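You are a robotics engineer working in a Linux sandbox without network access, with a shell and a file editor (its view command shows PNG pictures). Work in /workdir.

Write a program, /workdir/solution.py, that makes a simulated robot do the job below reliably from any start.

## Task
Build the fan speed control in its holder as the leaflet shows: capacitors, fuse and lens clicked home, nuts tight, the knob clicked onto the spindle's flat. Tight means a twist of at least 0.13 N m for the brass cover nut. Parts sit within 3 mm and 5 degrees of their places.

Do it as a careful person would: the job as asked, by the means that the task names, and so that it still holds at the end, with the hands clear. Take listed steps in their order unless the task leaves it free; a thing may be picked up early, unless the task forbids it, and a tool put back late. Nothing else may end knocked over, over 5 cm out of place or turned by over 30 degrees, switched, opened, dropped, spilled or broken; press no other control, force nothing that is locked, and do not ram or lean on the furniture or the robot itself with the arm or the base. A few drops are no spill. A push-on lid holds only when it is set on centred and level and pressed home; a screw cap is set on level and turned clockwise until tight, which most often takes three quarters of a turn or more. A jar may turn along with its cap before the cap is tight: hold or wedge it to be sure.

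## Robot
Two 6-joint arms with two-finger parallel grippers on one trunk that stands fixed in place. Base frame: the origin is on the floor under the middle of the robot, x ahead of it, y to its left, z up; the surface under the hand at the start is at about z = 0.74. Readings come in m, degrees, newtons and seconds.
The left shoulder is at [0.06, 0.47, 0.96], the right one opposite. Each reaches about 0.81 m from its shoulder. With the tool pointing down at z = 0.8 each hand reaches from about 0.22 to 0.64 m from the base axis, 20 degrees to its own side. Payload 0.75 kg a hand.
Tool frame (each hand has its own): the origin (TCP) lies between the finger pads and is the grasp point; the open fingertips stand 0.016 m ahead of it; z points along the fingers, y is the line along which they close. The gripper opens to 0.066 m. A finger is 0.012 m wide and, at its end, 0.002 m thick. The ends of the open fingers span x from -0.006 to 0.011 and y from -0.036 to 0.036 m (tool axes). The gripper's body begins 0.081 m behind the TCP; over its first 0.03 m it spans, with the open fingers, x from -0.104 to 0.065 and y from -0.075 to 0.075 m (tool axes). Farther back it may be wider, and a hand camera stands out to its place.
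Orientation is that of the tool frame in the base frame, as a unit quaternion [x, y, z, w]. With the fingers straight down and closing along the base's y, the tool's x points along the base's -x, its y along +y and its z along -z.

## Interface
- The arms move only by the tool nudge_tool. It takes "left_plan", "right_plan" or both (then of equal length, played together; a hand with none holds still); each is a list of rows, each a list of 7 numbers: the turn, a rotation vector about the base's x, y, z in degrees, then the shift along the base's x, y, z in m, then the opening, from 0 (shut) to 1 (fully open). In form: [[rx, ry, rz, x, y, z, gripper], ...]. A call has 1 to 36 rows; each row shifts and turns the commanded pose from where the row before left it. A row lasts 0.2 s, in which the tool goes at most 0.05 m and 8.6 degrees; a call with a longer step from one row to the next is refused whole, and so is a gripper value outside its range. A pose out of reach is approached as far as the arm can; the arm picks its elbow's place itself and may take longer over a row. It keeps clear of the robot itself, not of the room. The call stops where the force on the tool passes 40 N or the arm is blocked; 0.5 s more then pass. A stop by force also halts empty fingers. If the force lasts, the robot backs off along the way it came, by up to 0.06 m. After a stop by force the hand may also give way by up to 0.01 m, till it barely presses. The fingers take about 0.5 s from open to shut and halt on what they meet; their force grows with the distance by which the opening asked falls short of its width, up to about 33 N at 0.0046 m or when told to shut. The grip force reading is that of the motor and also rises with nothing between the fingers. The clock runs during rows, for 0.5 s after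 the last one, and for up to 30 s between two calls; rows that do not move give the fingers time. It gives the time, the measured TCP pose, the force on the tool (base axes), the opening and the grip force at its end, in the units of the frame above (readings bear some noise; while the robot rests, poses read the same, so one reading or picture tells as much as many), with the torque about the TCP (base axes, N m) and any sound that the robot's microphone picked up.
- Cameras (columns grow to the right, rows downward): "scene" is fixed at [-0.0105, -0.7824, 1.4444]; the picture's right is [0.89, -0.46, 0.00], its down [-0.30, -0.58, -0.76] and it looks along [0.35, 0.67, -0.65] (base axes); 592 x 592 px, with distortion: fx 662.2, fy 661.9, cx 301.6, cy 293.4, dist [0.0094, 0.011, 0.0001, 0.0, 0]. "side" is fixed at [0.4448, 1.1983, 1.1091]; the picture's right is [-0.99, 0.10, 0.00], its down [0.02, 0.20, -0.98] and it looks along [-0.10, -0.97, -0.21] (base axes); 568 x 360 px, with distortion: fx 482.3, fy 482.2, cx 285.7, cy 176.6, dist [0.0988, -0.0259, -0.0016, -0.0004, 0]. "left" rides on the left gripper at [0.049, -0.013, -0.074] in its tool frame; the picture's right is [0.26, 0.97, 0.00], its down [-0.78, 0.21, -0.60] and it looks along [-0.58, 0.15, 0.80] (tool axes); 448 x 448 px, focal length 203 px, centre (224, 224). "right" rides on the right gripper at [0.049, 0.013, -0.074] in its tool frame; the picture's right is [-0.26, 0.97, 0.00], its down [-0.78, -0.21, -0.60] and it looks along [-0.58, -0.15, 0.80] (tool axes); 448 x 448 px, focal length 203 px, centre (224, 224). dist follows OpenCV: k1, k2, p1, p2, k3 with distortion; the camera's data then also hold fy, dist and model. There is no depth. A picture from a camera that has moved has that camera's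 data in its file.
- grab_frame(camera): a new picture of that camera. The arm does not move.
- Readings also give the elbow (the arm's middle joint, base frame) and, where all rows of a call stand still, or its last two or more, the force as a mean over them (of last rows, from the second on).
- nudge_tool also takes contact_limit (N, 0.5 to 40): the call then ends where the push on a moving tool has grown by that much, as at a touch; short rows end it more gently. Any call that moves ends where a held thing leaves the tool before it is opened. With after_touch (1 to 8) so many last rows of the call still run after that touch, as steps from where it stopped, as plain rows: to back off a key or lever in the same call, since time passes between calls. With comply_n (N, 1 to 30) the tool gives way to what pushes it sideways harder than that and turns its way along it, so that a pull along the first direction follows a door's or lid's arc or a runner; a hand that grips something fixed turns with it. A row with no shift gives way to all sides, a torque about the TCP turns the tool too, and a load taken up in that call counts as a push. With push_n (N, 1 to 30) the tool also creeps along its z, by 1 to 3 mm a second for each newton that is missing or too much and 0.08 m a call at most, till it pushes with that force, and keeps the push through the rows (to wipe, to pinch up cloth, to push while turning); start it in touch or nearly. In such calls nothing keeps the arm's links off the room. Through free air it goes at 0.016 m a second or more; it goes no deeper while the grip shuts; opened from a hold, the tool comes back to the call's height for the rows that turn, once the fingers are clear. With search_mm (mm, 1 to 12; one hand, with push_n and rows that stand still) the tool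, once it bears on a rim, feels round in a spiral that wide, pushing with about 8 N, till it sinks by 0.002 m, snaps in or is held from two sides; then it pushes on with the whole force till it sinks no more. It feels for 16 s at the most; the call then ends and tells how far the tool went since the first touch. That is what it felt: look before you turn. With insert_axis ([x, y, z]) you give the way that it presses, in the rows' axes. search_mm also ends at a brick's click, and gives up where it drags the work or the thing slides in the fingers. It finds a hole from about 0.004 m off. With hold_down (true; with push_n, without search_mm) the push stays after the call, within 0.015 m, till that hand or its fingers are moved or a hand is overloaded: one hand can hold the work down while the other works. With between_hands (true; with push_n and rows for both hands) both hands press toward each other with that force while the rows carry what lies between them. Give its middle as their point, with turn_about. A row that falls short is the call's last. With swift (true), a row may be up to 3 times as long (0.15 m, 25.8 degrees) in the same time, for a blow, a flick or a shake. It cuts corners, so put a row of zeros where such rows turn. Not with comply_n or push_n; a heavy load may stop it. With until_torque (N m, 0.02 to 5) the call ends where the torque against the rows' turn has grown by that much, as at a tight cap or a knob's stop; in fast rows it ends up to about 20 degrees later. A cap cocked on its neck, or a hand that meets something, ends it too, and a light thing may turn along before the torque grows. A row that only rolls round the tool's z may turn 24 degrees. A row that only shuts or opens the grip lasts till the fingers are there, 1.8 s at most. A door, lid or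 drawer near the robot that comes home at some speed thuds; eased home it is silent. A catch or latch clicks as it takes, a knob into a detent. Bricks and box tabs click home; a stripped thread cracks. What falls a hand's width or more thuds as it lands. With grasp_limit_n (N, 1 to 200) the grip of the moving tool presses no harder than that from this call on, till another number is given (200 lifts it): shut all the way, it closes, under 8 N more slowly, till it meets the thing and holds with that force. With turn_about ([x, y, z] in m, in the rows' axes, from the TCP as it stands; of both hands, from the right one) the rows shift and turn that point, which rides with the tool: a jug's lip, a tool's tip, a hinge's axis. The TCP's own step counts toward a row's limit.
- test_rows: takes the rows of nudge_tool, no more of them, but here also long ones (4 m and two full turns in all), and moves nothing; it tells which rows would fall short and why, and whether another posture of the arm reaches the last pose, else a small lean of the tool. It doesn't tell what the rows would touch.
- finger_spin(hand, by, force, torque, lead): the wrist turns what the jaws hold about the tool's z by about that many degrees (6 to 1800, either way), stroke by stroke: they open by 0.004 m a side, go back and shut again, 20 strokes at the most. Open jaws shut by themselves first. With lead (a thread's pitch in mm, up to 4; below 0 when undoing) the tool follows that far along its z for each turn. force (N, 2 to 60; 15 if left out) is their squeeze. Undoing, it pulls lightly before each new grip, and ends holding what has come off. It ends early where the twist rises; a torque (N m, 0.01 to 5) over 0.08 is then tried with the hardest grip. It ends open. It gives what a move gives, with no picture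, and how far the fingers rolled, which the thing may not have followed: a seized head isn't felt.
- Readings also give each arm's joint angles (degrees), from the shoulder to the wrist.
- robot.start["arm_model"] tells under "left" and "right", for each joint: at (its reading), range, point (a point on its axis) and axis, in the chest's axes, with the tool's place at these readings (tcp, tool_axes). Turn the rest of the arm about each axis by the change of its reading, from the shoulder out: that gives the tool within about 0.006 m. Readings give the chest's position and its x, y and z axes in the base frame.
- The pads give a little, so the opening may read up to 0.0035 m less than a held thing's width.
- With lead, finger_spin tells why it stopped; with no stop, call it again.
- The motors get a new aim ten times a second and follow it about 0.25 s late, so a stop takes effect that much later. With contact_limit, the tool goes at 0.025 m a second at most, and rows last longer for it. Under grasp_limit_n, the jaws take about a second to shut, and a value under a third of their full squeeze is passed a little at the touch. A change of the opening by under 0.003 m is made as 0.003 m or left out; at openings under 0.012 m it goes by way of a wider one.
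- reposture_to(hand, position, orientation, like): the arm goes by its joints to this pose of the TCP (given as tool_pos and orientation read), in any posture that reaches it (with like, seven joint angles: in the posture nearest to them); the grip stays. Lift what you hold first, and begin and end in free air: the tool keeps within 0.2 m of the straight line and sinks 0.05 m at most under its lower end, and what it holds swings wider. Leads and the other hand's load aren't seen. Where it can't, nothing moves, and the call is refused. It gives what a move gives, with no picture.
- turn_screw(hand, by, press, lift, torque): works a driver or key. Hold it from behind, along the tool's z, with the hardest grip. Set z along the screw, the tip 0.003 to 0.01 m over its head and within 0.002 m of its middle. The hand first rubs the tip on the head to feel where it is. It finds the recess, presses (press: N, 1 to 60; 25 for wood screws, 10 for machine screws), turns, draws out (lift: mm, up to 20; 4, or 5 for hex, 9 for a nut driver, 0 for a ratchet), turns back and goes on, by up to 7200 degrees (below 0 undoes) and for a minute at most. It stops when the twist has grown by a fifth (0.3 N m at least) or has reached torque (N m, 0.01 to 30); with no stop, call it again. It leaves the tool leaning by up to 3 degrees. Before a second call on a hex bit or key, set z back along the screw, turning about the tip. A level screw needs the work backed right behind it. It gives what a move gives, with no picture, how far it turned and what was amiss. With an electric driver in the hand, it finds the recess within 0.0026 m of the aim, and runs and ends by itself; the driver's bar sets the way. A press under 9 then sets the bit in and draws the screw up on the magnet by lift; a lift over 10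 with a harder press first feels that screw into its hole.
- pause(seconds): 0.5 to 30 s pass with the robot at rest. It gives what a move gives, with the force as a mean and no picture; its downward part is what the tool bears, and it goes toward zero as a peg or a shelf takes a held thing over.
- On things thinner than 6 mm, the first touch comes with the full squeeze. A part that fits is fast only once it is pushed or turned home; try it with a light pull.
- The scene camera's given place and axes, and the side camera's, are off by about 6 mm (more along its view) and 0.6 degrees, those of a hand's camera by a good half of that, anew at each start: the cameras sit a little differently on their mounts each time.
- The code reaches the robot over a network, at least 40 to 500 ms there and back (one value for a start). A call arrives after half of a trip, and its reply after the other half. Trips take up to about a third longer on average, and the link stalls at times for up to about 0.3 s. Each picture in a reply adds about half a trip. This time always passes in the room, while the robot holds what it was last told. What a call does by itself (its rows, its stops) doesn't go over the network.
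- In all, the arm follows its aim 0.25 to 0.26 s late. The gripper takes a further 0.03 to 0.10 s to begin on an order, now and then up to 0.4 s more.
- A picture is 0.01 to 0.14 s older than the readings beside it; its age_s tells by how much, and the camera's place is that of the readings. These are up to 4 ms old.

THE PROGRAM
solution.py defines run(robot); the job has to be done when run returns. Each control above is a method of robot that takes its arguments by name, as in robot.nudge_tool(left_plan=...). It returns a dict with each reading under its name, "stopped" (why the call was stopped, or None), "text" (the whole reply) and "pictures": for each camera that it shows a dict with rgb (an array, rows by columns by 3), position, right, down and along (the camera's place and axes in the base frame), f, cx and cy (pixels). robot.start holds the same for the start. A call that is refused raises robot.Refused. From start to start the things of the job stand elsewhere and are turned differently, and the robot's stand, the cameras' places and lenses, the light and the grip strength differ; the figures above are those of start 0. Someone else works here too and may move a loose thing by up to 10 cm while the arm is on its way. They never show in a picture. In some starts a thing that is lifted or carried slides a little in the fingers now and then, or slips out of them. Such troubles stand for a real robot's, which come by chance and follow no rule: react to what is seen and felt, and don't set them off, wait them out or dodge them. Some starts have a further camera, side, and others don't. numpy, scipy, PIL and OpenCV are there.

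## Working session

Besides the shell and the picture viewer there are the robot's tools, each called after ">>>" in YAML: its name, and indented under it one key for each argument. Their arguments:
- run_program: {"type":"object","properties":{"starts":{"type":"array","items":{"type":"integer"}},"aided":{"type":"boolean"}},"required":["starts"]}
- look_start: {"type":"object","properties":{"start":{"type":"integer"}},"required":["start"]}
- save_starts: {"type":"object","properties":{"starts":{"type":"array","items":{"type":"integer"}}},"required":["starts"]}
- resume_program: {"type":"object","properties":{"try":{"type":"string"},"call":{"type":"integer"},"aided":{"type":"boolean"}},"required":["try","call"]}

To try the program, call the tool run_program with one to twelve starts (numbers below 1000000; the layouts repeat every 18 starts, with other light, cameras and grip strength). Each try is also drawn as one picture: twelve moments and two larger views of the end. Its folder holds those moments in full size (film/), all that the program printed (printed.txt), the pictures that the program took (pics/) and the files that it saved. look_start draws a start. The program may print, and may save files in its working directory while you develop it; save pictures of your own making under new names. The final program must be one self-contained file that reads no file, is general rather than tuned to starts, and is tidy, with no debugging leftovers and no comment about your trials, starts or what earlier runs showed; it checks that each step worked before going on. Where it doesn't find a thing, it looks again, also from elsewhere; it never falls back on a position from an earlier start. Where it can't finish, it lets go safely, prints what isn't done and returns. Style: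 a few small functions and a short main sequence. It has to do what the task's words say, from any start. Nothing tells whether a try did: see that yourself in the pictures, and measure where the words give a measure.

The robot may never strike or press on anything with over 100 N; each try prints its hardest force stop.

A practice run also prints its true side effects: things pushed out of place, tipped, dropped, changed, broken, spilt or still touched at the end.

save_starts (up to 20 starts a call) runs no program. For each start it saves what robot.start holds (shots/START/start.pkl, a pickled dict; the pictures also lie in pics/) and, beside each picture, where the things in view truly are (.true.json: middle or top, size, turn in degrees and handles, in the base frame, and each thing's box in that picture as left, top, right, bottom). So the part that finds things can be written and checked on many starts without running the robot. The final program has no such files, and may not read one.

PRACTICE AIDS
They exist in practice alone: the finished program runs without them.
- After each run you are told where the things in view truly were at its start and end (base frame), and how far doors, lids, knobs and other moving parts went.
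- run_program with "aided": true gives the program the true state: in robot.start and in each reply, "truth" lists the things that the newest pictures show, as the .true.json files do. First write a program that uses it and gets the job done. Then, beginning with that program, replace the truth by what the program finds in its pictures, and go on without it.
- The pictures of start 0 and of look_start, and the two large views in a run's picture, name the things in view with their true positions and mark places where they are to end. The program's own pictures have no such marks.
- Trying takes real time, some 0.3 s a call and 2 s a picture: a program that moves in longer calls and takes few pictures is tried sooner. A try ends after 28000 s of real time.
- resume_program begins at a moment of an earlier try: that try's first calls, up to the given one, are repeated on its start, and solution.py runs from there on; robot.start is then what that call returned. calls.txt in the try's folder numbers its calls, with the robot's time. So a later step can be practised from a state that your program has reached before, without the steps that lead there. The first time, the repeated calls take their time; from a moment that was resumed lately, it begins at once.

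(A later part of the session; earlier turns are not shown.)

```bash
cd /workdir; cat src/plan.py
```

```text
# ---------------------------------------------------------------- choosing grasps, and stops on the table between them

HAND_HULL = Solid(np.r_[FINGERS[0].corners, FINGERS[1].corners, HAND_BODY.corners] / MM, FINGER, 999).corners
BACK_OFF, COST_PER_CARRY = 45 * MM, 1.5
# Leans of a plug, with their costs, that bring the wrist of a slanting hand nearer to its shoulder.
LEANS = [(np.eye(4), 0)] + [(turn(axis, angle), (angle / 2) ** 1.6) for angle in (2, 3.5, 5) for axis in (X, -X, -Y)]
Carry = namedtuple('Carry', 'arm grasp width opening pick target last')


def lift_for(part):
    return max(35 * MM, part.entry + 12 * MM)


def stops_for(room, part, now, rests):
    """Poses on the table with room round them: near where the part is now, and near the base on both sides."""
    spots = np.dstack([CHART, np.full(CHART.shape[:2], TABLE_Z)])
    gaps = np.min([shape.distance(apply(inverse(T), spots + 6 * MM * Z)).clip(None, .03)
                   for name, (shape, T) in room.things.items() if name not in (part.name, 'table')], 0).astype(np.float32)
    wishes = [apply(now, part.shape.middle)]
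    wishes += [apply(room.pose_of('base'), np.array([-.115, y, 0])) for y in (0, -.05, .05, -.12, .12, -.22, .22)]
    distances = np.linalg.norm(CHART - np.array(wishes)[:, None, None, :2], axis=-1) + 9 * (room.inland < 35 * MM)
    for spot in room.taken_spots:
        distances += 9 * (np.linalg.norm(CHART - spot[:2], axis=-1) < 45 * MM)
    stops, half = [], int(np.linalg.norm(part.shape.high - part.shape.middle) / CHART_STEP) + 1
    for rest in rests:
        for yaw in range(0, 1 if part.round and abs(rest[2, 2]) > .99 else 360, 15):
            T, footprint = part.resting(turn(Z, yaw) @ rest, 0 * Z), np.zeros((2 * half + 1,) * 2, np.uint8)
            corners = np.int32(apply(T, part.shape.corners)[:, 1::-1] / CHART_STEP + half + .5)
            free = cv2.erode(gaps, cv2.fillConvexPoly(footprint, cv2.convexHull(corners), 1))
            costs = (distances - free + 9 * (free < 7 * MM)).reshape(len(wishes), -1)
            stops += [shift(spots.reshape(-1, 3)[k]) @ T for k in set(costs.argmin(1)[costs.min(1) < 1])]
    return stops


def reach_costs(arm, part, stands, last=False):
    """Rough cost of each twin and grasp for the part at each of the poses, seeing only the table and the joints.
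    At the last pose the camera should look steeply down, and the shoulder needs some way left to press with,
    the elbow to make up for a load that droops."""
    grasps, widths, _, fitting = part.grasps
    twins = stands[:, None] @ part.twins
    ups = np.einsum('sti,gij->stgj', twins[..., 2, :], grasps).astype(np.float32)
    costs = np.full(ups.shape[:-1], np.inf, np.float32)
    index = np.nonzero((ups[..., 2] < -.45) & (np.abs(ups[..., 1]) < .6))
    up = ups[index]
    lowest = (up[:, :3] @ np.float32(HAND_HULL.T)).min(1) + up[:, 3] - np.abs(up[:, 1]) * widths[index[2]] / 2
    index = tuple(k[lowest > TABLE_Z + .5 * MM] for k in index)
    tools = twins[index[:2]] @ grasps[index[2]]
    q, slant = arm.joints(tools), 1 + tools[:, 2, :3] @ arm.mount[:3, 2]
    stretch = part.clicks * (q[:, 1] - 64).clip(0) / 2 + swings(part.shape) * (52 - q[:, 2]).clip(0) / 4
    costs[index] = strain(q) + 2 * np.abs(tools[:, 2, 1]) + (slant + stretch if last else .3 * slant)
    return np.where(fitting | (not last), costs, np.inf)


def room_cost(room, arm, part, tool, width, last=False):
    """Cost of the lack of room for coming to this tool pose and rising from it, and the opening to come with."""
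    rise, spares = (part.entry + 12 * MM, [(5, 0)]) if last else (lift_for(part), [(7, .4), (13, .1), (20, 0)])
    q = arm.joints(np.array([tool @ shift(-share * BACK_OFF * Z) for share in (0, .2, .5, 1)]
                            + [shift(share * rise * Z) @ tool for share in (.3, .6, 1)]))
    if not np.isfinite(strain(q)).all() or np.abs(q - q[0]).max() > 45:
        return np.inf, width
    options = [(np.inf, width)]
    for spare, cost in spares:
        opening = min(width + spare * MM, FULL_WIDTH)
        for count in (1, len(q)):
            gap = room.clearance(arm, q[:count], opening, ignore=[part.name], far=8 * MM).min()
            if gap < .3 * MM:
                return min(options)
        options.append((cost + 1.5 * np.exp(-gap / (1.5 * MM)), opening))
    return min(options)


def cheapest_chain(costs, grasp_costs, count):
    """The cheapest carries, as (arm, grasp, from, to), from the first pose to one beyond the count; and their cost."""
    value, choices = np.where(np.arange(costs.shape[1]) < count, np.inf, 0).astype(np.float32), []
    for _ in range(4):
        onward = costs + value[:, None]
        total = costs + (onward.min(1) + grasp_costs + COST_PER_CARRY)[:, None]
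        choices.append((onward, total))
        value = np.minimum(value, total.min((0, 2)))
        if np.isfinite(value[0]) and len(choices) > 1:
            break
    chain, here = [], 0
    while np.isfinite(value[0]) and here < count:
        onward, total = choices.pop()
        arm, grasp = np.unravel_index(total[:, here].argmin(), total[:, here].shape)
        chain.append((arm, grasp, here, onward[arm, :, grasp].argmin()))
        here = chain[-1][3]
    return chain, value[0]


def grasp_costs_for(room, part):
    """What speaks against each grasp itself; those like one that has failed cost more."""
    grasps, _, costs, _ = part.grasps
    for failed in room.failed_grasps[part.name]:
        costs = costs + 1.2 * np.exp(-(turn_apart(part.twins, inverse(failed), inverse(grasps)) / 30) ** 2)
    return costs


def stays_level(arm, part, pick, target, grasp):
    """Whether the arm can take the part from one tool pose to the other without tilting it."""
    ends = arm.joints(shift(lift_for(part) * Z) @ np.array([pick, target]))
    return next(level_ways(arm, ends, inverse(grasp)), None) is not None


def plan_carries(room, part, stands, goal):
    """The first carry of the cheapest chain over these poses to the goal that has room everywhere, and the chain's
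    cost. A plug straightens itself in its sockets, so it may lean a little for the sake of reach."""
    (grasps, widths, _, _), grasp_costs = part.grasps, grasp_costs_for(room, part)
    leans, lean_costs = (np.array(column) for column in zip(*(LEANS if part in PLUGS else LEANS[:1])))
    tips = shift(goal[:3, 3] - part.entry * Z)
    goals, count = tips @ leans @ inverse(tips) @ goal, len(stands)
    costs = np.array([np.r_[reach_costs(arm, part, stands), reach_costs(arm, part, goals, True)] for arm in room.arms])
    costs[:, count:] += lean_costs[:, None, None]
    stands = np.r_[stands, goals]
    useful = np.flatnonzero((np.isfinite(costs).any(2).sum(1) > 1).any(0))
    costs, checked = costs[..., useful], {}
    least = costs.min(2)
    while len(useful):
        chain, total = cheapest_chain(least, np.float32(grasp_costs[useful]), count)
        if not chain:
            break
        ends = [(a, s, costs[a, s, :, g].argmin(), g) for a, g, *pair in chain for s in pair]
        if all(end in checked for end in ends):
            tilting = [last for first, last in zip(ends[::2], ends[1::2]) if swings(part.shape) and not stays_level(
                room.arms[first[0]], part, checked[first][0], checked[last][0], grasps[useful[first[3]]])]
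            if tilting:
                a, s, t, g = tilting[0]
                costs[a, s, t, g] = least[a, s, g] = np.inf
                continue
            (a, g, _, target), (tool, opening) = chain[0], checked[ends[0]]
            return Carry(room.arms[a], grasps[useful[g]], widths[useful[g]], opening, tool,
                         stands[target] @ part.twins[ends[1][2]], target >= count), total
        for a, s, t, g in [end for end in (ends[0], *ends[::-1]) if end not in checked][:1]:
            tool = stands[s] @ part.twins[t] @ grasps[useful[g]]
            cost, opening = room_cost(room, room.arms[a], part, tool, widths[useful[g]], s >= count)
            checked[a, s, t, g] = tool, opening
            costs[a, s, t, g] += cost
            least[a, s, g] = costs[a, s, :, g].min()
    return None, np.inf


def next_carry(room, part, goal):
    """Take the part straight to its goal if that is easy, else by way of the table; None if neither will do."""
    now = room.pose_of(part.name)
    carry, cost = plan_carries(room, part, now[None], goal)
    if cost < 2 * COST_PER_CARRY + 1.5:
        return carry
    stops = [stop for stop in stops_for(room, part, now, part.stops)
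             if np.linalg.norm(stop[:3, 3] - now[:3, 3]) > .02 or turn_apart(part.twins, now, stop) > 10]
    return plan_carries(room, part, np.array([now, *stops]), goal)[0]


def any_carry(room, part):
    """Any way to lift the part, or None. The fingers may come askew, as they turn the part when they shut."""
    now, (grasps, widths) = room.pose_of(part.name), part.grasps[:2]
    turns = np.array([angles for angles in product(range(-36, 37, 12), repeat=3) if np.linalg.norm(angles) < 37])
    middle, askew = shift(apply(now, part.shape.middle)), np.linalg.norm(turns, axis=1)
    stands = middle @ pose(Rotation.from_rotvec(turns, degrees=True).as_matrix()) @ inverse(middle) @ now
    costs = np.array([[reach_costs(arm, part, T[None])[0] for T in stands] for arm in room.arms])
    costs += grasp_costs_for(room, part) + askew[:, None, None] / 8
    for a, s, t, g in np.argwhere(np.isfinite(costs))[np.argsort(costs[np.isfinite(costs)])][:5000]:
        tool = stands[s] @ part.twins[t] @ grasps[g]
        cost, opening = room_cost(room, room.arms[a], part, tool, widths[g] + askew[s] / 6 * MM)
        if np.isfinite(cost) and part.hand_gaps(inverse(now) @ tool[None], np.array([opening - 6 * MM]))[0] > MM:
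            return Carry(room.arms[a], grasps[g], widths[g], opening, tool, None, False)
    return None


def free_stop(room, arm, part):
    """A pose on the table, or just over it, at which the arm can let go of the part as it holds it."""
    now = arm.tool @ arm.load[1]
    options = []
    for rests, extra in ((part.stops + part.rests[1:], 0), ([pose(now[:3, :3])], 3)):
        targets = (np.array(stops_for(room, part, now, rests))[:, None] @ part.twins).reshape(-1, 4, 4)
        tools = targets @ inverse(arm.load[1])
        lowest = (tools[:, 2, :3] @ HAND_HULL.T).min(1) + tools[:, 2, 3] - np.abs(tools[:, 2, 1]) * (arm.width / 2 + 4 * MM)
        drops = (TABLE_Z + MM - lowest).clip(0)
        costs = extra + strain(arm.joints(tools)) + 400 * drops + np.linalg.norm(step_between(arm.tool, tools), axis=1) / 3
        options += [(cost, shift(drop * Z) @ target) for cost, drop, target in zip(costs, drops, targets) if cost < 12]
    roomy = (target for _, target in sorted(options, key=lambda option: option[0])
             if np.isfinite(room_cost(room, arm, part, target @ inverse(arm.load[1]), arm.width)[0]))
    for target in islice(roomy, 0, 24, 3):
        if room.route(arm, arm.joints(shift(25 * MM * Z) @ target @ inverse(arm.load[1]))) is not None:
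            return target
    raise Setback(f'there is no room to set the {part.name} down')
```

```bash
cd /workdir; cat src/work.py
```

```text
# ---------------------------------------------------------------- picking up and putting down

def see_load(room, arm, part, fresh=False):
    """Check how the part sits in the fingers; what is known of that is only given up for a much better match."""
    view, = room.prepare([arm.look()], part.name)
    tool = arm.tool
    held, pinch = tool @ arm.load[1], apply(tool, FINGERTIP)
    across = unit(np.cross(tool[:3, 1], pinch - view.camera[:3, 3]))
    frame = pose(np.c_[across, tool[:3, 1], np.cross(across, tool[:3, 1])])

    def fit(lean, freedom, reaches):
        T = shift(pinch) @ turn(tool[:3, 1], lean) @ shift(-pinch) @ held
        lever = np.block([[np.eye(3), -cross_matrix(pinch - T[:3, 3])], [np.zeros((3, 3)), np.eye(3)]])
        return refine([view], part.shape, T, lever.T @ spread(*freedom, frame) @ lever, reaches)

    kept = fit(0, (.01, .01), (1.5,))
    shifted = fit(0, ((2, .3, .01), (.5, .01, .5)), (12, 8, 5, 3, 2, 1.5))
    turned = max((fit(lean, ((1, .3, .02), (.5, 8, .5)), (9, 6, 4, 2, 1.5)) for lean in (0, 14, -14, 30, -30)),
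                 key=lambda fit: fit.share)
    best = shifted if shifted.share > kept.share + (0 if fresh else .1) else kept
    best = turned if turned.share > max(kept.share, shifted.share) + .2 else best
    report('load', part.name, [f is best for f in (kept, shifted, turned)].index(True), np.array([f.share for f in (kept, shifted, turned)]), mmdeg(step_between(arm.load[1], inverse(tool) @ best.pose)), views=[view], part=part, T=best.pose, held=held)
    if best.share < .2:
        raise Setback(f'the {part.name} does not show in the fingers as it should')
    arm.load = (part.shape, inverse(tool) @ best.pose)
    if turn_apart(np.eye(4)[None], held, best.pose) > 7:
        raise Setback(f'the {part.name} has turned in the fingers')
    if best is shifted and not fresh and np.linalg.norm(step_between(held, best.pose)[:3]) > 2.7 * MM:
        raise Setback(f'the {part.name} has slid in the fingers')
    if part.pointed:
        pointing = refine([view], part.shape, best.pose, spread((.6, .6, .3), (.3, .3, 8)), (4, 3, 2, 1.5))
        arm.load = (part.shape, arm.load[1] @ turn(Z, np.degrees(step_between(best.pose, pointing.pose)[5])))
        report('pointing', np.degrees(step_between(best.pose, pointing.pose)[5]), np.degrees(np.arctan2(*pointing.pose[1::-1, 0])), truth_of(part, best.pose), truth_of(PARTS[5], best.pose))
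    return view


def approach(room, part, carry):
    """Bring the open hand before the part; gives the tool pose to grip it at, as now seen."""
    arm, before = carry.arm, room.pose_of(part.name)
    room.take_turn(arm)
    arm.opening = max(carry.opening, .045)
    room.travel(arm, arm.joints(carry.pick @ shift(-BACK_OFF * Z)))
    views = room.prepare([arm.look()], part.name)
    fit = refine(views, part.shape, before, spread((1.5, 1.5, .3), (.1, .1, 2)), (7, 5, 3, 2, 1.5))
    report('approach', part.name, fit.share, mmdeg(step_between(before, fit.pose)), views=views, part=part, T=fit.pose)
    if fit.share < .3:
        raise Setback(f'the {part.name} is not where it was')
    look_out(room, arm, views[0])
    return fit.pose @ inverse(before) @ carry.pick


def pick(room, part, carry, tool):
    arm, arm.opening = carry.arm, carry.opening
    Stroke(arm, tool, FINGERTIP).reach(tool, (1.1, 1.1, 1.6))
    arm.grip(0)
    report('gripped', arm.width * 1e3, carry.width * 1e3)
    if not -3 * MM - carry.width / 20 < arm.width - carry.width < 2 * MM:
        arm.grip(carry.opening)
        raise Setback(f'the fingers missed the {part.name}')
    off = step_between(shift(FINGERTIP), inverse(arm.tool) @ tool @ shift(FINGERTIP)) * [1, 0, 1, 0, 1, 0]
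    arm.load, arm.heard = (part.shape, nudged(shift(FINGERTIP), off) @ inverse(carry.grasp @ shift(FINGERTIP))), ''
    del room.things[part.name]
    arm.glide(shift(lift_for(part) * Z) @ arm.tool, .2)
    look_out(room, arm, see_load(room, arm, part, fresh=True))


def back_off(room, arm, part):
    """Open as wide as there is room for, so as not to drag the part, and draw back."""
    way = arm.joints(arm.tool @ shift(np.outer([0, -.3, -1], BACK_OFF * Z)))
    arm.grip(next((width for width in arm.width + np.array([20, 13]) * MM
                   if room.clearance(arm, way, width, ignore=[part.name]).min() > 3 * MM), arm.width + 6.5 * MM))
    arm.glide(arm.tool @ shift(-BACK_OFF * Z), .25)


def let_go(room, arm, part):
    room.things[part.name] = (part.shape, arm.tool @ arm.load[1])
    arm.load = None
    back_off(room, arm, part)


def put(room, arm, part, target):
    """Set the part down on the table."""
    room.travel(arm, arm.joints(shift(25 * MM * Z) @ target @ inverse(arm.load[1])))
    look_out(room, arm)
    tool = shift(3 * MM * Z) @ target @ inverse(arm.load[1])
    try:
        stroke = Stroke(arm, tool, apply(arm.load[1], part.shape.middle))
        stroke.reach(tool, 2, 2)
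    except Setback:
        room.taken_spots.append(apply(target, part.shape.middle))
        raise
    stroke.go(3.5 * MM)
    report('put', mmdeg(step_between(target, arm.tool @ arm.load[1])))
    let_go(room, arm, part)


def free_hand(room, arm):
    """After a setback: rise from whatever is near, and set down what the hand still holds."""
    part = next((part for part in PARTS if arm.load and part.shape is arm.load[0]), None)
    if part and arm.width < 2.5 * MM:
        room.things[part.name] = (part.shape, part.resting(part.rests[0], np.r_[apply(arm.tool, FINGERTIP)[:2], TABLE_Z]))
        part = arm.load = None
    if part and part.name in room.fitted:
        part = arm.load = None
    if not part and arm.opening == 0:
        arm.grip(arm.width + 10 * MM)
    if room.clearance(arm, arm.q, arm.width, arm.load)[0] < 8 * MM:
        try:
            arm.glide(shift(lift_for(part or PARTS[0]) * Z) @ arm.tool, .2)
        except Setback:
            if part:
                let_go(room, arm, part)
            raise
    if arm.tool[2, 3] < .95 and cover_strays(room, arm):
        follow_cover(room, arm)
    if part:
        put(room, arm, part, free_stop(room, arm, part))


def sink_and_let_go(room, arm):
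    """The last resort for a load that can't be brought to a free spot: leave it on whatever is below."""
    way = arm.line_to(shift((TABLE_Z - arm.tool[2, 3]) * Z) @ arm.tool)
    down = np.argmin(room.clearance(arm, way, arm.width, arm.load) > 4 * MM)
    arm.load = None
    with suppress(Setback):
        arm.follow(way[:down + 1], .2)
    with suppress(Setback):
        arm.grip(arm.width + 13 * MM)
        arm.glide(arm.tool @ shift(-BACK_OFF * Z), .25)


def lying_on(room, part):
    return [other for other in loose_beside(room, part, 5 * MM) if np.isfinite(
        cast([room.things[part.name]], apply(room.pose_of(other.name), other.shape.middle), -Z[None])[0][0])]


def make_room(room, part):
    """Move what lies on the part to a free spot; else the part itself, else what lies beside it."""
    for other in lying_on(room, part) or [part, *loose_beside(room, part, 25 * MM)]:
        if other is not part:
            locate(room, other)
        carry = any_carry(room, other)
        if carry:
            report('aside', other.name, carry.arm.side, carry.width * 1e3, describe(carry.pick))
            with room.trying(other, carry.grasp):
                pick(room, other, carry, approach(room, other, carry))
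            return put(room, carry.arm, other, free_stop(room, carry.arm, other))
    raise Setback(f'no hand gets at the {part.name}')


# ---------------------------------------------------------------- fitting

HOVER = 2.5 * MM


def see_assembly(room, view):
    """The base's pose as this picture has it, judged by the cover once that is on."""
    name, shape = ('cover', room.things['cover'][0]) if 'cover' in room.fitted else ('base', BASE)
    others = [thing for key, thing in room.things.items() if key != name]
    view.expect(others + room.loads + [(HOLDER, room.pose_of('base'))])
    fit = refine([view], shape, room.pose_of(name), spread((1.2, 1.2, .2), (.05, .05, .4)), (6, 4, 3, 2, 1.5))
    report('assembly', fit.share, mmdeg(step_between(room.pose_of(name), fit.pose)), views=[view], shape=name, T=fit.pose)
    return fit.pose if fit.share > .3 else room.pose_of(name)


def hover(room, arm, part, place):
    """Bring the part just over its place. Gives the stroke that does so, and the place as now seen."""
    above = lambda home: shift((part.entry + HOVER) * Z) @ home @ inverse(arm.load[1])
    room.travel(arm, arm.joints(shift(2 * Stroke.LENGTH * Z) @ above(room.pose_of('base') @ place)))
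    home = see_assembly(room, see_load(room, arm, part)) @ place
    stroke = Stroke(arm, above(home), arm.load[1][:3, 3])
    stroke.reach(above(home), (.7, .7, 1.2), 3)
    missed = stroke.miss(above(home))
    home = see_assembly(room, see_load(room, arm, part)) @ place
    stroke.correct(stroke.miss(above(home)) - missed)
    return stroke, home


def feelers(part, radii):
    """Steps aside from the place, and turns, at which to feel for it: first none, then a spiral of these radii."""
    radii = np.r_[0, 0, 0, radii]
    count = np.arange(len(radii))
    return np.c_[radii[:, None] * MM * turn(Z, 137.5 * count)[:, :3, 0], np.zeros((len(radii), 2)),
                 np.radians(part.wiggle) * (count % 3 - 1) * radii]


def push_in(part, stroke, height, rim, aimed):
    """Follow the part down while it gives way, then press it. True if it is home."""
    arm, bottom = stroke.arm, part.entry + HOVER
    while stroke.depth < bottom and height() < rim + HOVER - stroke.depth + 1.5 * MM and not arm.clicked:
        stroke.press(min(stroke.depth + max(2.5 * MM, part.entry / 6), bottom), 2.5)
        report('lowered', stroke.depth * 1e3, height() * 1e3, arm.force)
    for force in (8, 15, 19, 23, 27) if part.clicks else (5,):
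        entered = height() < rim - 2 * MM
        if arm.clicked or not (entered or aimed and force <= 15):
            break
        stroke.press(stroke.depth, force)
        report('press', force, height() * 1e3, arm.force)
    low = height() < part.slack + rim - part.entry
    if low or entered or aimed:
        stroke.press(stroke.depth, 0)
    return arm.clicked if part.clicks else low


def feel_home(part, stroke, home, steps):
    """Try the steps with light strokes, and push the part home where it enters. True if it is in."""
    arm = stroke.arm
    height = lambda: (arm.tool @ arm.load[1])[2, 3] - home[2, 3]
    landings, sunk = [part.entry], 0
    for step, following in zip(steps, np.roll(steps, -1, 0)):
        stroke.go(HOVER + 2.5 * MM, 2.5)
        miss = stroke.miss(nudged(home, step) @ inverse(arm.load[1])) * [1, 1, 0, 0, 0, 1]
        report('peck', step[:2] * 1e3, mmdeg(step_between(home, arm.tool @ arm.load[1])), arm.force)
        landings.append(height())
        rim = max(part.entry, np.percentile(landings, 70, method='lower'))
        aimed = np.linalg.norm(miss[:2] - step[:2]) < np.linalg.norm(step[:2]) + 1.3 * MM
        if push_in(part, stroke, height, rim, aimed):
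            return True
        sunk += height() < rim - part.entry / 2
        if sunk == 3:
            return not part.clicks
        stroke.correct(.5 * miss + following - step)
    return False


def seat(room, arm, part, place):
    """Feel for the part's place; failing that, rise, look afresh and feel more widely."""
    for radii in np.linspace(.6, 1.7, 9), np.linspace(.6, 2.8, 12):
        if feel_home(part, *hover(room, arm, part, place), feelers(part, radii)):
            return
        arm.glide(shift(lift_for(part) * Z) @ arm.tool, .2)
    raise Setback(f'the {part.name} does not go home')


def in_place(room, part):
    aside, above, turned = off_place(room, part, room.pose_of(part.name))
    report('off', part.name, aside * 1e3, above * 1e3, turned)
    if part.name in room.screwed:
        return aside < 10 * MM
    return aside < part.leeway[0] * MM and above < max(part.slack, 3.5 * MM) and turned < part.leeway[1]


def see_placed(room, arm, part):
    """Measure the part against the assembly, from two sides."""
    home, views = room.pose_of('base') @ part.place, [arm.look()]
    arm.opening = FULL_WIDTH
    views += filter(None, [look_at(room, arm, apply(home, part.shape.middle), .125 + part.shape.radii.max() * .8, views, -.3)])
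    for view in views:
        view.camera = room.pose_of('base') @ inverse(see_assembly(room, view)) @ view.camera
    room.prepare(views, part.name)
    guesses = [shift(share * part.entry * Z) @ home for share in (0, .4, 1)]
    guesses += list(home @ turn(Z, [-40, -20, 20, 40])) if part.name == 'spindle' else []
    fits = [refine(views, part.shape, guess, spread(2, (3, 3, 6)), (7, 5, 3, 2, 1.5)) for guess in guesses]
    best = max(fits, key=lambda fit: (fit.share - .3) * fit.length)
    report('placed', part.name, np.array([f.share for f in fits]), mmdeg(step_between(home, best.pose)), truth_of(part, home), views=views, part=part, T=best.pose)
    if best.share < .33:
        raise Setback(f'the {part.name} does not show in its place')
    room.things[part.name] = (part.shape, best.pose)


# ---------------------------------------------------------------- turning the spindle and the knob

def see_turn(view, part, home):
    """The fit of the part near its place in a close picture. Steel mirrors the cover, so colours tell nothing."""
    view.rgb, view.maps[STEEL], view.maps[CREAM] = 6 * view.rgb, *np.full((2, *view.rgb.shape[:2]), 255, np.uint8)
    best = lambda guesses, *how: max((refine([view], part.shape, T, *how) for T in guesses), key=lambda fit: fit.share)
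    rough = best(shift(np.array(list(product((-2, 0, 2), (-2, 0, 2), [0]))) * MM) @ home, spread((2, 2, 1), (.3, .3, 3)), (7, 4, 2))
    return best(rough.pose @ turn(Z, [-24, -12, 0, 12, 24]), spread((1.5, 1.5, 1), (1, 1, 15)), (4, 3, 2, 1.5, 1.5))


def turned_by(room, part):
    """Degrees by which the part is turned from its place, judged in slanting views till three of them agree."""
    home, angles, shares = room.pose_of('base') @ part.place, [], []
    middle = apply(home, part.shape.middle)
    for headings, arm, k in product(((45, 30), (55, 15)), room.arms, (0, 1)):
        arm.opening, wish = FULL_WIDTH, apply(home @ turn(Z, -arm.sign * headings[k]), np.array([20., 0, -24])) - home[:3, 3]
        view = look_at(room, arm, middle, .044 + 1.5 * part.shape.high[1], row=-.7, wish=wish)
        fit = view and see_turn(room.prepare([view], part.name)[0], part, home)
        if fit and fit.share > .5:
            angles.append(np.degrees(step_between(home, fit.pose)[5]))
            shares.append(fit.share)
        if fit: report('turn', part.name, arm.side, describe(view.camera), fit.share, mmdeg(step_between(home, fit.pose)), truth_of(part, home), views=[view], part=part, T=fit.pose)
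        if len(angles) > 2 and np.sort(np.abs(angles - np.median(angles)))[2] < 2.5:
            return np.median(angles)
    if not angles:
        raise Setback(f'the {part.name} does not show in its place')
    return angles[np.argmax(shares)]


def square_up(room, part):
    """Turn the part on its axis till it points the right way; gives the degrees that are left.
    The knob has some play on the spindle, so the two share the angle between them."""
    angle = turned_by(room, part)
    aim = np.clip(angle - room.spindle_turn, -4, 4) / 2 if part is KNOB else 0
    for _ in range(6):
        off = angle - aim
        if abs(off) < 2.3 - abs(aim) / 3:
            return angle
        carry = any_carry(room, part)
        if not carry:
            break
        arm, arm.opening = carry.arm, carry.opening
        room.take_turn(arm)
        room.travel(arm, arm.joints(carry.pick @ shift(-BACK_OFF * Z)))
        seen = see_assembly(room, arm.look()) @ inverse(room.pose_of('base'))
        Stroke(arm, seen @ carry.pick, FINGERTIP).reach(seen @ carry.pick, (.8, .8, 1.5))
        arm.grip(0)
        report('square', part.name, off, describe(carry.pick), arm.width * 1e3)
        turns = turn_at((seen @ room.pose_of(part.name))[:3, 3], np.linspace(0, -np.clip(off, -25, 25), 6)[1:])
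        arm.follow(arm.joints(turns @ arm.tool), .4, free=False)
        back_off(room, arm, part)
        angle = turned_by(room, part)
    raise Setback(f'the {part.name} does not point the right way')


# ---------------------------------------------------------------- turning the nuts

NUT_OPENING, NUT_HEAD = 28 * MM, 18 * MM * Z
THREAD = 2250  # degrees that the hand turns to run a nut down, with what is lost in each stroke
TIGHT, JUST_TIGHT = .16, .14  # N m, with a margin for the error of few readings, and of many
FULL_GRIP = 12.4 * MM, 15.7 * MM  # the opening when the nut's head lies on the soft pads


def sweep_for(room, part, depth, steps):
    """The arm, and up to so many tool poses 5 degrees apart, that turn the nut clockwise with the fingertips this
    far past its head's middle. A nearly straight elbow is hard to steer, so that way counts for less."""
    headings, best = np.arange(360, -360, -5), (0,)
    centre = apply(room.pose_of(part.name), NUT_HEAD)
    for arm, tilt, flip, (elbow, worth) in product(room.arms, range(0, 56, 5), (0, 180), ((48, 1.1), (35, 1), (28, .55))):
        tools = hand_pose(centre, headings, tilt, flip) @ shift(depth * Z - FINGERTIP)
        q = arm.joints(tools)
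        good = (strain(q) < 1.6) & (q[:, 2] > elbow) & np.r_[True, np.abs(np.diff(q, axis=0)).max(1) < 12]
        if good.any():
            raised = arm.joints(shift(depth / 4 * Z) @ tools[good])
            good[good] = room.clearance(arm, raised, NUT_OPENING, ignore=[part.name], far=5 * MM) > 3 * MM
        for run in np.split(np.arange(len(q)), np.flatnonzero(~good)):
            run = run[1:][max(0, len(run) - steps - 1) // 2:][:steps]
            if len(run) > 4:
                best = max(best, ((len(run) - 2) * worth * (1 - tilt / 200), arm, tools[run]), key=lambda option: option[0])
    if len(best) == 1:
        raise Setback(f'no hand can turn the {part.name}')
    return best[1:]


def come_to_nut(room, part, depth, steps):
    """Bring a hand before the nut; gives the arm and the poses of its sweep, reckoned from the nut's foot."""
    foot = room.pose_of(part.name)[:3, 3]
    room.things[part.name] = (part.shape, shift(foot))
    arm, tools = sweep_for(room, part, depth, steps)
    report('sweep', arm.side, len(tools) * 5, describe(tools[0]), describe(tools[-1]), arm.joints(tools)[:, 2].min())
    room.take_turn(arm)
    arm.opening = NUT_OPENING
    room.travel(arm, arm.joints(tools[0] @ shift(-BACK_OFF * Z)))
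    return arm, shift(-foot) @ tools


def see_nut(room, arm, part):
    """Where the nut's foot is now."""
    views = room.prepare([arm.look()], part.name)
    fit = refine(views, part.shape, room.pose_of(part.name), spread(1, .1), (4, 3, 2, 1.5))
    report('nut', fit.share, off_place(room, part, fit.pose)[1] * 1e3, truth_of(part, fit.pose), views=views, part=part, T=fit.pose)
    if fit.share < .3:
        raise Setback(f'the {part.name} does not show on its stud')
    room.things[part.name] = (part.shape, shift(fit.pose[:3, 3]))
    return fit.pose[:3, 3]


def run_down(room, part):
    """Spin the nut down with the fingertips, which slip on it once it bears."""
    is_down = lambda: room.screwed.get(part.name, 0) > THREAD and off_place(room, part, room.pose_of(part.name))[1] < 2.5 * MM
    if is_down():
        return
    arm, tools = come_to_nut(room, part, 4 * MM, 30)
    angles, lag = -5. * np.arange(1, len(tools)), np.zeros(3)
    for count in range(int(1.4 * THREAD / -angles[-1])):
        foot = see_nut(room, arm, part)
        if is_down():
            return arm.glide(arm.tool @ shift(-BACK_OFF * Z), .25)
        tool = shift(foot) @ tools[0]
        miss = apply(tool, FINGERTIP) - apply(arm.tool, FINGERTIP)
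        lag += .5 * miss.clip(-4 * MM, 4 * MM) if count else 0
        if np.linalg.norm(miss) > 4 * MM:
            Stroke(arm, tool, FINGERTIP).reach(tool, (1.5, 1.5, 2))
        arm.grip(0)
        arm.follow(arm.joints(shift(-3 * MM * Z) @ turn_at(foot, angles) @ arm.tool), .9, free=False)
        room.screwed[part.name] = room.screwed.get(part.name, 0) - angles[-1]
        report('turned', arm.width * 1e3, room.screwed[part.name], apply(inverse(arm.tool), foot + NUT_HEAD) * 1e3)
        arm.grip(NUT_OPENING)
        arm.follow(arm.joints(shift(foot + lag) @ tools[::-1]))
    raise Setback(f'the {part.name} does not run down')


def tighten(room, part):
    """Turn the nut on with the full grip, till the twist is TIGHT more than that of the same strokes with open fingers."""
    arm, tools = come_to_nut(room, part, 16.5 * MM, 10)
    pulls = np.linspace(0, 5 - 5 * len(tools), 9)[1:].reshape(4, 2)
    idle, twists = [], [0]
    for count in range(24):
        foot = see_nut(room, arm, part)
        Stroke(arm, shift(foot) @ tools[0], FINGERTIP).reach(shift(foot) @ tools[0], (1.3, 1.3, 1), 6)
        arm.grip(0 if count > 1 else NUT_OPENING)
        start = arm.tool
        each = [arm.pull(foot, turn_at(foot, angles) @ start) for angles in pulls]
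        twist = np.mean(each)
        report('twist', arm.width * 1e3, np.array(each), twist - np.mean(idle or 0), apply(inverse(start), foot + NUT_HEAD) * 1e3, apply(inverse(arm.tool), foot + NUT_HEAD) * 1e3, arm.force)
        if count <= 1:
            idle.append(twist)
        elif arm.width > FULL_GRIP[1]:
            tools = tools @ shift(MM * Z)
        elif arm.width > FULL_GRIP[0]:
            twists.append(twist - np.mean(idle))
        arm.grip(NUT_OPENING)
        arm.glide(shift(9 * MM * Z) @ arm.tool)
        borne = max(np.mean(twists[-2:]), np.mean(twists[-6:]) * (len(twists) > 9))
        if borne > (TIGHT if len(twists) < 16 else JUST_TIGHT):
            print(f'The {part.name} takes a twist of {borne:.2f} N m.')
            see_nut(room, arm, part)
            return arm.glide(arm.tool @ shift(-BACK_OFF * Z), .25)
        arm.follow(arm.joints(shift(foot + 9 * MM * Z) @ tools[::-1]))
    raise Setback(f'the {part.name} does not come tight')
```

```bash
cd /workdir; cat src/main.py; cat src/arm.py
```

```text
# ---------------------------------------------------------------- the job

def deliver(room, part, carry):
    """Seat the held part, let go of it and make sure that it sits right."""
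    try:
        seat(room, carry.arm, part, inverse(room.pose_of('base')) @ carry.target)
    except Setback:
        if not (part.clicks and carry.arm.clicked):
            raise
    if part.clicks:
        room.fitted.add(part.name)
    let_go(room, carry.arm, part)
    if not part.clicks:
        see_placed(room, carry.arm, part)
        if not in_place(room, part):
            raise Setback(f'the {part.name} does not sit right')


def carry_on(room, part):
    """Take the part one carry nearer its place; True once it sits there."""
    locate(room, part)
    if not part.clicks and in_place(room, part):
        return True
    carry = None if lying_on(room, part) else next_carry(room, part, room.pose_of('base') @ part.place)
    if carry is None:
        make_room(room, part)
        return False
    report('carry', part.name, carry.arm.side, carry.width * 1e3, describe(carry.pick), describe(carry.target @ carry.grasp), carry.last)
    with room.trying(part, carry.grasp):
        pick(room, part, carry, approach(room, part, carry))
        if carry.last:
            deliver(room, part, carry)
        else:
            put(room, carry.arm, part, carry.target)
    return carry.last


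def install(room, part):
    """One go at fitting the part; True once it is fitted."""
    if part is KNOB and part.name not in room.fitted:
        room.spindle_turn = square_up(room, SPINDLE_TOP)
    if part.name not in room.fitted and not carry_on(room, part):
        return False
    if part in NUTS:
        checkpoint(room, 'on', part.name)
        run_down(room, part)
        checkpoint(room, 'down', part.name)
        tighten(room, part)
    room.fitted.add(part.name)
    room.things[part.name] = (part.shape, room.pose_of('base') @ part.place)
    if part is KNOB:
        square_up(room, KNOB)
    return True


def keep_at(room, step, *what):
    """Repeat the step till it is through; after a setback free the hands and begin anew."""
    for _ in range(12):
        try:
            for arm in room.arms:
                free_hand(room, arm)
            if step(room, *what):
                return True
        except Setback as setback:
            print(f'Setback: {setback}.')
            report('SETBACK', str(setback))
            checkpoint(room, 'setback')
    return False


def withdraw(room):
    for arm in room.arms:
        room.park(arm)
    return True


def run(robot):
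    room = Room(robot)
    if keep_at(room, get_to_know):
        checkpoint(room, 'known')
        for part in PARTS:
            if not keep_at(room, install, part):
                break
            checkpoint(room, 'done', part.name)
    if not keep_at(room, withdraw):
        for arm in room.arms:
            if arm.load:
                sink_and_let_go(room, arm)
        keep_at(room, withdraw)
    missing = [part.name for part in PARTS if part.name not in room.fitted]
    print(f'Not fitted: {", ".join(missing)}.' if missing else 'The fan speed control is built.')


# ---------------------------------------------------------------- one arm: readings, calibration and moves

FULL_WIDTH = .0659
# Degrees by which a joint's command must lead it: against sag, and against friction in the way it moves.
SAG, SAG_PER_LOAD = np.array([0, -.14, 0, 0, .05, 0]), np.array([0, -.135, -.165, -.9, -.85, 0])
FRICTION, FRICTION_PER_LOAD = np.array([.26, .09, .05, .25, .2, .4]), np.array([0, .087, .12, 0, 0, 0])
USUAL_LAG = np.array([.3, .25, .35, .6, .5, .9])
COMPLIANCE = np.array([1.3, .22, .25, .6, .6, 4.])  # degrees for each N m
# Likely size of each calibration term: joint offsets, shoulder shift, camera shift and camera turn.
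CALIBRATION_SPREAD = np.r_[1, 1, 1, 3.5, 3, 3, [8 * MM] * 3, [.6 * MM] * 3, [.004] * 3]


class Setback(Exception):
    """A step did not work."""


class Arm:
    def __init__(self, robot, side):
        self.robot, self.side, self.sign = robot, side, 1 if side == 'left' else -1
        self.shoulder = np.add(robot.start['arm_model'][side]['point'][1], robot.start['chest position'])
        self.calibration, self.sightings = np.zeros(15), []
        self.opening, self.load, self.table_colour, self.heard = FULL_WIDTH, None, None, ''
        self.read(robot.start)
        self.aim, self.ways = self.q, np.ones(6)
        self.mount = inverse(self.reported) @ camera_pose(robot.start['pictures'][side])

    def read(self, reply):
        """Take in a reply; the joint angles are sharpened by the finer readings of the tool's pose."""
        get = lambda name: np.array(reply[f'{self.side}_{name}'], float)
        self.reported = pose(Rotation.from_quat(get('orientation')).as_matrix(), get('tool_pos'))
        q = get('joint angles')[[0, 1, 3, 4, 5, 6]] * [-self.sign, 1, 1, -self.sign, 1, -self.sign]
        weight = np.repeat([1 / (.06 * MM), 1 / .0008], 3)
        slope = np.radians(jacobian(self.shoulder, q)) * weight[:, None]
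        miss = step_between(chain(self.shoulder, q)[6], self.reported) * weight
        self.q = q + np.linalg.solve(slope.T @ slope + np.eye(6) / .04 ** 2, slope.T @ miss)
        self.width, self.force, self.torque = float(get('gripper_width')), get('force'), get('torque')
        self.heard += reply.get('heard', '')
        self.trouble = reply['stopped'] or next((key for key in reply if 'out of reach' in key or 'leant on' in key), None)

    def frames(self, q, calibration=None):
        terms = self.calibration if calibration is None else calibration
        return chain(self.shoulder + terms[6:9], q + terms[:6])

    @property
    def tool(self):
        return self.frames(self.q)[6]

    def camera(self, q, calibration=None):
        terms = self.calibration if calibration is None else calibration
        return self.frames(q, terms)[6] @ nudged(self.mount, terms[9:])

    def joints(self, T):
        return joints_for(self.shoulder + self.calibration[6:9], T) - self.calibration[:6]

    @property
    def clicked(self):
        """Whether something has snapped home since the last grasp."""
        return 'snap' in self.heard

    @property
    def load_swings(self):
        return self.load is not None and swings(self.load[0])

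    def recalibrate(self, base, base_spread):
        """Fit the calibration to all sightings of the base; gives the base's pose, corrected within its spread."""
        q, seen, trust = (np.array(part) for part in zip(*self.sightings))
        roots = np.swapaxes(np.linalg.cholesky(trust), 1, 2)
        placed = lambda scaled: base @ shift(np.r_[scaled[15:17], 0] * base_spread) @ turn(Z, scaled[17] * base_spread * 300)

        def misses(scaled):
            steps = step_between(placed(scaled), self.camera(q, scaled[:15] * CALIBRATION_SPREAD) @ seen)
            errors = (roots @ steps[..., None])[..., 0]
            return np.r_[(errors / (1 + (errors ** 2).sum(1, keepdims=True) / 25) ** .25).ravel(), scaled]

        best = least_squares(misses, np.r_[self.calibration / CALIBRATION_SPREAD, 0, 0, 0]).x
        self.calibration = best[:15] * CALIBRATION_SPREAD
        return placed(best)

    def look(self):
        reply = self.robot.grab_frame(camera=self.side)
        self.heard += reply.get('heard', '')
        fingers = fingers_at(self.tool, self.width, FINGER_MASKS)
        view = View(reply['pictures'][self.side], self.camera(self.q), fingers, self.table_colour)
        self.table_colour = view.table_colour
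        return view

    def lead(self, q, ways):
        """How far the command must lead the joints at q while they move in the given ways."""
        load = gravity_load(self.shoulder, q)
        return SAG + SAG_PER_LOAD * load + ways * (FRICTION + FRICTION_PER_LOAD * np.abs(load))

    def command(self, aims):
        """Send the joint commands as rows of tool steps."""
        aims = cut_into_rows(self.shoulder, self.aim, cut_into_rows(self.shoulder, self.aim, np.clip(aims, *JOINT_STOPS)))
        for first in range(0, len(aims), 36):
            batch = np.array([self.aim, *aims[first:first + 36]])
            poses = chain(self.shoulder, batch)[6]
            steps = step_between(poses[:-1], poses[1:])
            rows = np.c_[np.degrees(steps[:, 3:]), steps[:, :3], np.full(len(steps), self.opening / FULL_WIDTH)]
            try:
                self.read(self.robot.nudge_tool(**{f'{self.side}_plan': rows.tolist()}))
            except self.robot.Refused as refusal:
                self.trouble = str(refusal)
            self.aim = batch[-1]
            if self.trouble:
                self.aim = self.q
                raise Setback(f'the {self.side} arm met with trouble: {self.trouble}')

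    def follow(self, path, speed=1., free=True):
        """Pass through the joint angles of the path, slowing toward its end. The robot's own idea of the commanded
        pose drifts under load, so an unusual lag of a free hand at the end is put down to that."""
        points = np.array([self.q, *path])
        lengths = np.r_[0, np.cumsum(row_lengths(self.shoulder, points))] / speed
        count = int(lengths[-1] * 1.3 + 2)
        shares = np.sin(np.linspace(0, np.pi / 2, count + 1)[1:] * .8) / np.sin(np.pi * .4)
        rows = np.array([np.interp(shares * lengths[-1], lengths + np.arange(len(points)) * 1e-9, joint)
                         for joint in points.T]).T
        rows[-1], ways, turning_point = points[-1], [], self.q
        for q in rows:
            moved = np.abs(q - turning_point) > .04
            self.ways = np.where(moved, np.sign(q - turning_point), self.ways)
            turning_point = np.where(moved, q, turning_point)
            ways.append(self.ways)
        aims = rows + self.lead(rows, np.array(ways))
        self.command([*aims, aims[-1]])
        if free:
            lag = rows[-1] - self.q
            self.aim = self.aim - lag + lag.clip(-USUAL_LAG, USUAL_LAG)

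    def line_to(self, T):
        """Joint angles along the straight way from here to the tool pose T."""
        start, step = self.tool, step_between(self.tool, T)
        count = int(max(np.linalg.norm(step[:3]) / (8 * MM), np.linalg.norm(step[3:]) / .08)) + 1
        return self.joints(np.array([nudged(start, step * (k + 1) / count) for k in range(count)]))

    def glide(self, T, speed=.3):
        self.follow(self.line_to(T), speed)

    def slope(self, point):
        """Shift of a point of the tool, and its turn, for each radian of each joint."""
        slope = jacobian(self.shoulder, self.q + self.calibration[:6])
        slope[:3] -= cross_matrix(self.tool[:3, :3] @ point) @ slope[3:]
        return slope

    def grip(self, width):
        self.opening = np.clip(width, 0, FULL_WIDTH)
        self.command([self.aim] * 3)

    def pull(self, point, poses):
        """Go to the poses without slowing; gives the twist that is then felt about the vertical at the point."""
        q = self.joints(poses)
        self.ways = np.where(np.abs(q[-1] - self.q) > .04, np.sign(q[-1] - self.q), self.ways)
        self.command(q + self.lead(q, self.ways))
        return self.torque[2] + np.cross(self.tool[:3, 3] - point, self.force)[2]


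class Stroke:
    """A short way straight down to a tool pose. Gone again it ends much alike, despite the joints' friction,
    so the aim can be corrected by what a point of the tool missed."""

    LENGTH = 11 * MM

    def __init__(self, arm, T, point):
        self.arm, self.point, self.end = arm, point, shift(3.5 * MM * Z) @ T
        self.q, self.depth = arm.joints(self.end), None
        line = self.offsets([-self.LENGTH])[0]
        if self.q[2] + line[2] < JOINT_STOPS[0][2]:
            raise Setback(f'the {arm.side} arm does not reach so far')
        self.out = np.copysign(np.maximum(np.abs(line), [0, 0, 0, .7, .7, 0]), line)
        self.out[np.abs(self.out) < .25] = 0
        arm.follow([*arm.line_to(shift(self.LENGTH * Z) @ self.end)[:-1], self.q + self.out], .3)

    def offsets(self, depths):
        return self.arm.joints(shift(-np.outer(depths, Z)) @ self.end) - self.arm.joints(self.end)

    def aims(self, offsets, way):
        self.arm.ways = np.where(self.out, way * np.sign(self.out), self.arm.ways)
        return self.q + offsets + self.arm.lead(self.q, self.arm.ways)

    def go(self, depth=0., force=0.):
        """Draw back, unless already there, and come in; then on by the depth, and press with the force."""
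        rows = []
        if self.depth is not None:
            rows += list(self.aims(self.offsets(np.arange(self.depth, 0, -3 * MM)), 1)) if self.depth else []
            rows += list(self.aims(np.outer([.3, .7, 1, 1], self.out), 1))
        rows += list(self.aims(np.outer([.75, .52, .33, .18, .07, 0], self.out), -1))
        self.depth = 0.
        self.press(depth, force, rows)

    def press(self, depth, force, rows=()):
        """From where the last stroke ended go on to this depth, and bring the downward force to this one."""
        push = -COMPLIANCE * force * self.arm.slope(self.point)[2]
        if rows:
            rows = [*rows, *self.aims(self.offsets(np.linspace(0, depth, int(depth / MM) + 2)[1:]), -1)]
            rows += list(rows[-1] + np.outer([.3, .6, 1], push)) if force else []
        else:
            rows = list(np.linspace(self.arm.aim, self.aims(self.offsets([depth]), -1)[0] + push, 6)[1:])
        self.depth = depth
        self.arm.command(rows + rows[-1:] * 2)

    def miss(self, T):
        return step_between(self.arm.tool @ shift(self.point), T @ shift(self.point))

    def correct(self, step):
        """Move the aim by this step; joints that take no part in the stroke move only if they must."""
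        weight = np.repeat([1 / (.15 * MM), 1 / .01], 3)
        slope, cost = np.radians(self.arm.slope(self.point)) * weight[:, None], np.where(self.out, .3, 4.)
        for _ in range(2):
            move = np.linalg.solve(slope.T @ slope + np.diag(cost ** 2), slope.T @ (step * weight))
            stuck = (self.out == 0) & (np.abs(move) < .2)
            cost[stuck] = 1e3
        self.arm.ways = np.where((self.out == 0) & ~stuck, np.sign(move), self.arm.ways)
        self.q = self.q + move

    def reach(self, T, within, tries=5):
        """Repeat the stroke till the point ends within so many mm of where the pose T has it."""
        for k in range(tries):
            self.go()
            miss = self.miss(T)
            report('stroke', mmdeg(miss))
            if self.arm.force[2] > 20:
                raise Setback(f'the {self.arm.side} hand comes down on something')
            near = np.linalg.norm(miss[:3] / within) < MM and np.linalg.norm(miss[3:]) < .025
            self.correct(miss * (.4 if near else .7 if k else .95))
            if near:
                break


def swings(shape):
    """Whether a thing is large enough to turn in the fingers by its own weight."""
    return shape.radii.max() > .06


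def row_lengths(shoulder, points):
    """How many rows at full speed each step between the joint angles takes."""
    poses = chain(shoulder, points)[6]
    steps = step_between(poses[:-1], poses[1:])
    return np.max([np.linalg.norm(steps[:, :3], axis=1) / .04, np.linalg.norm(steps[:, 3:], axis=1) / .13,
                   np.abs(np.diff(points, axis=0)).max(1) / 9], axis=0)


def cut_into_rows(shoulder, start, aims):
    points = np.array([start, *aims])
    counts = (row_lengths(shoulder, points) / 1.05).astype(int) + 1
    return np.concatenate([np.linspace(a, b, n + 1)[1:] for a, b, n in zip(points, points[1:], counts)])


def camera_pose(picture):
    left, _, right = np.linalg.svd(np.transpose([picture[axis] for axis in ('right', 'down', 'along')]))
    return pose(left @ right, picture['position'])
```

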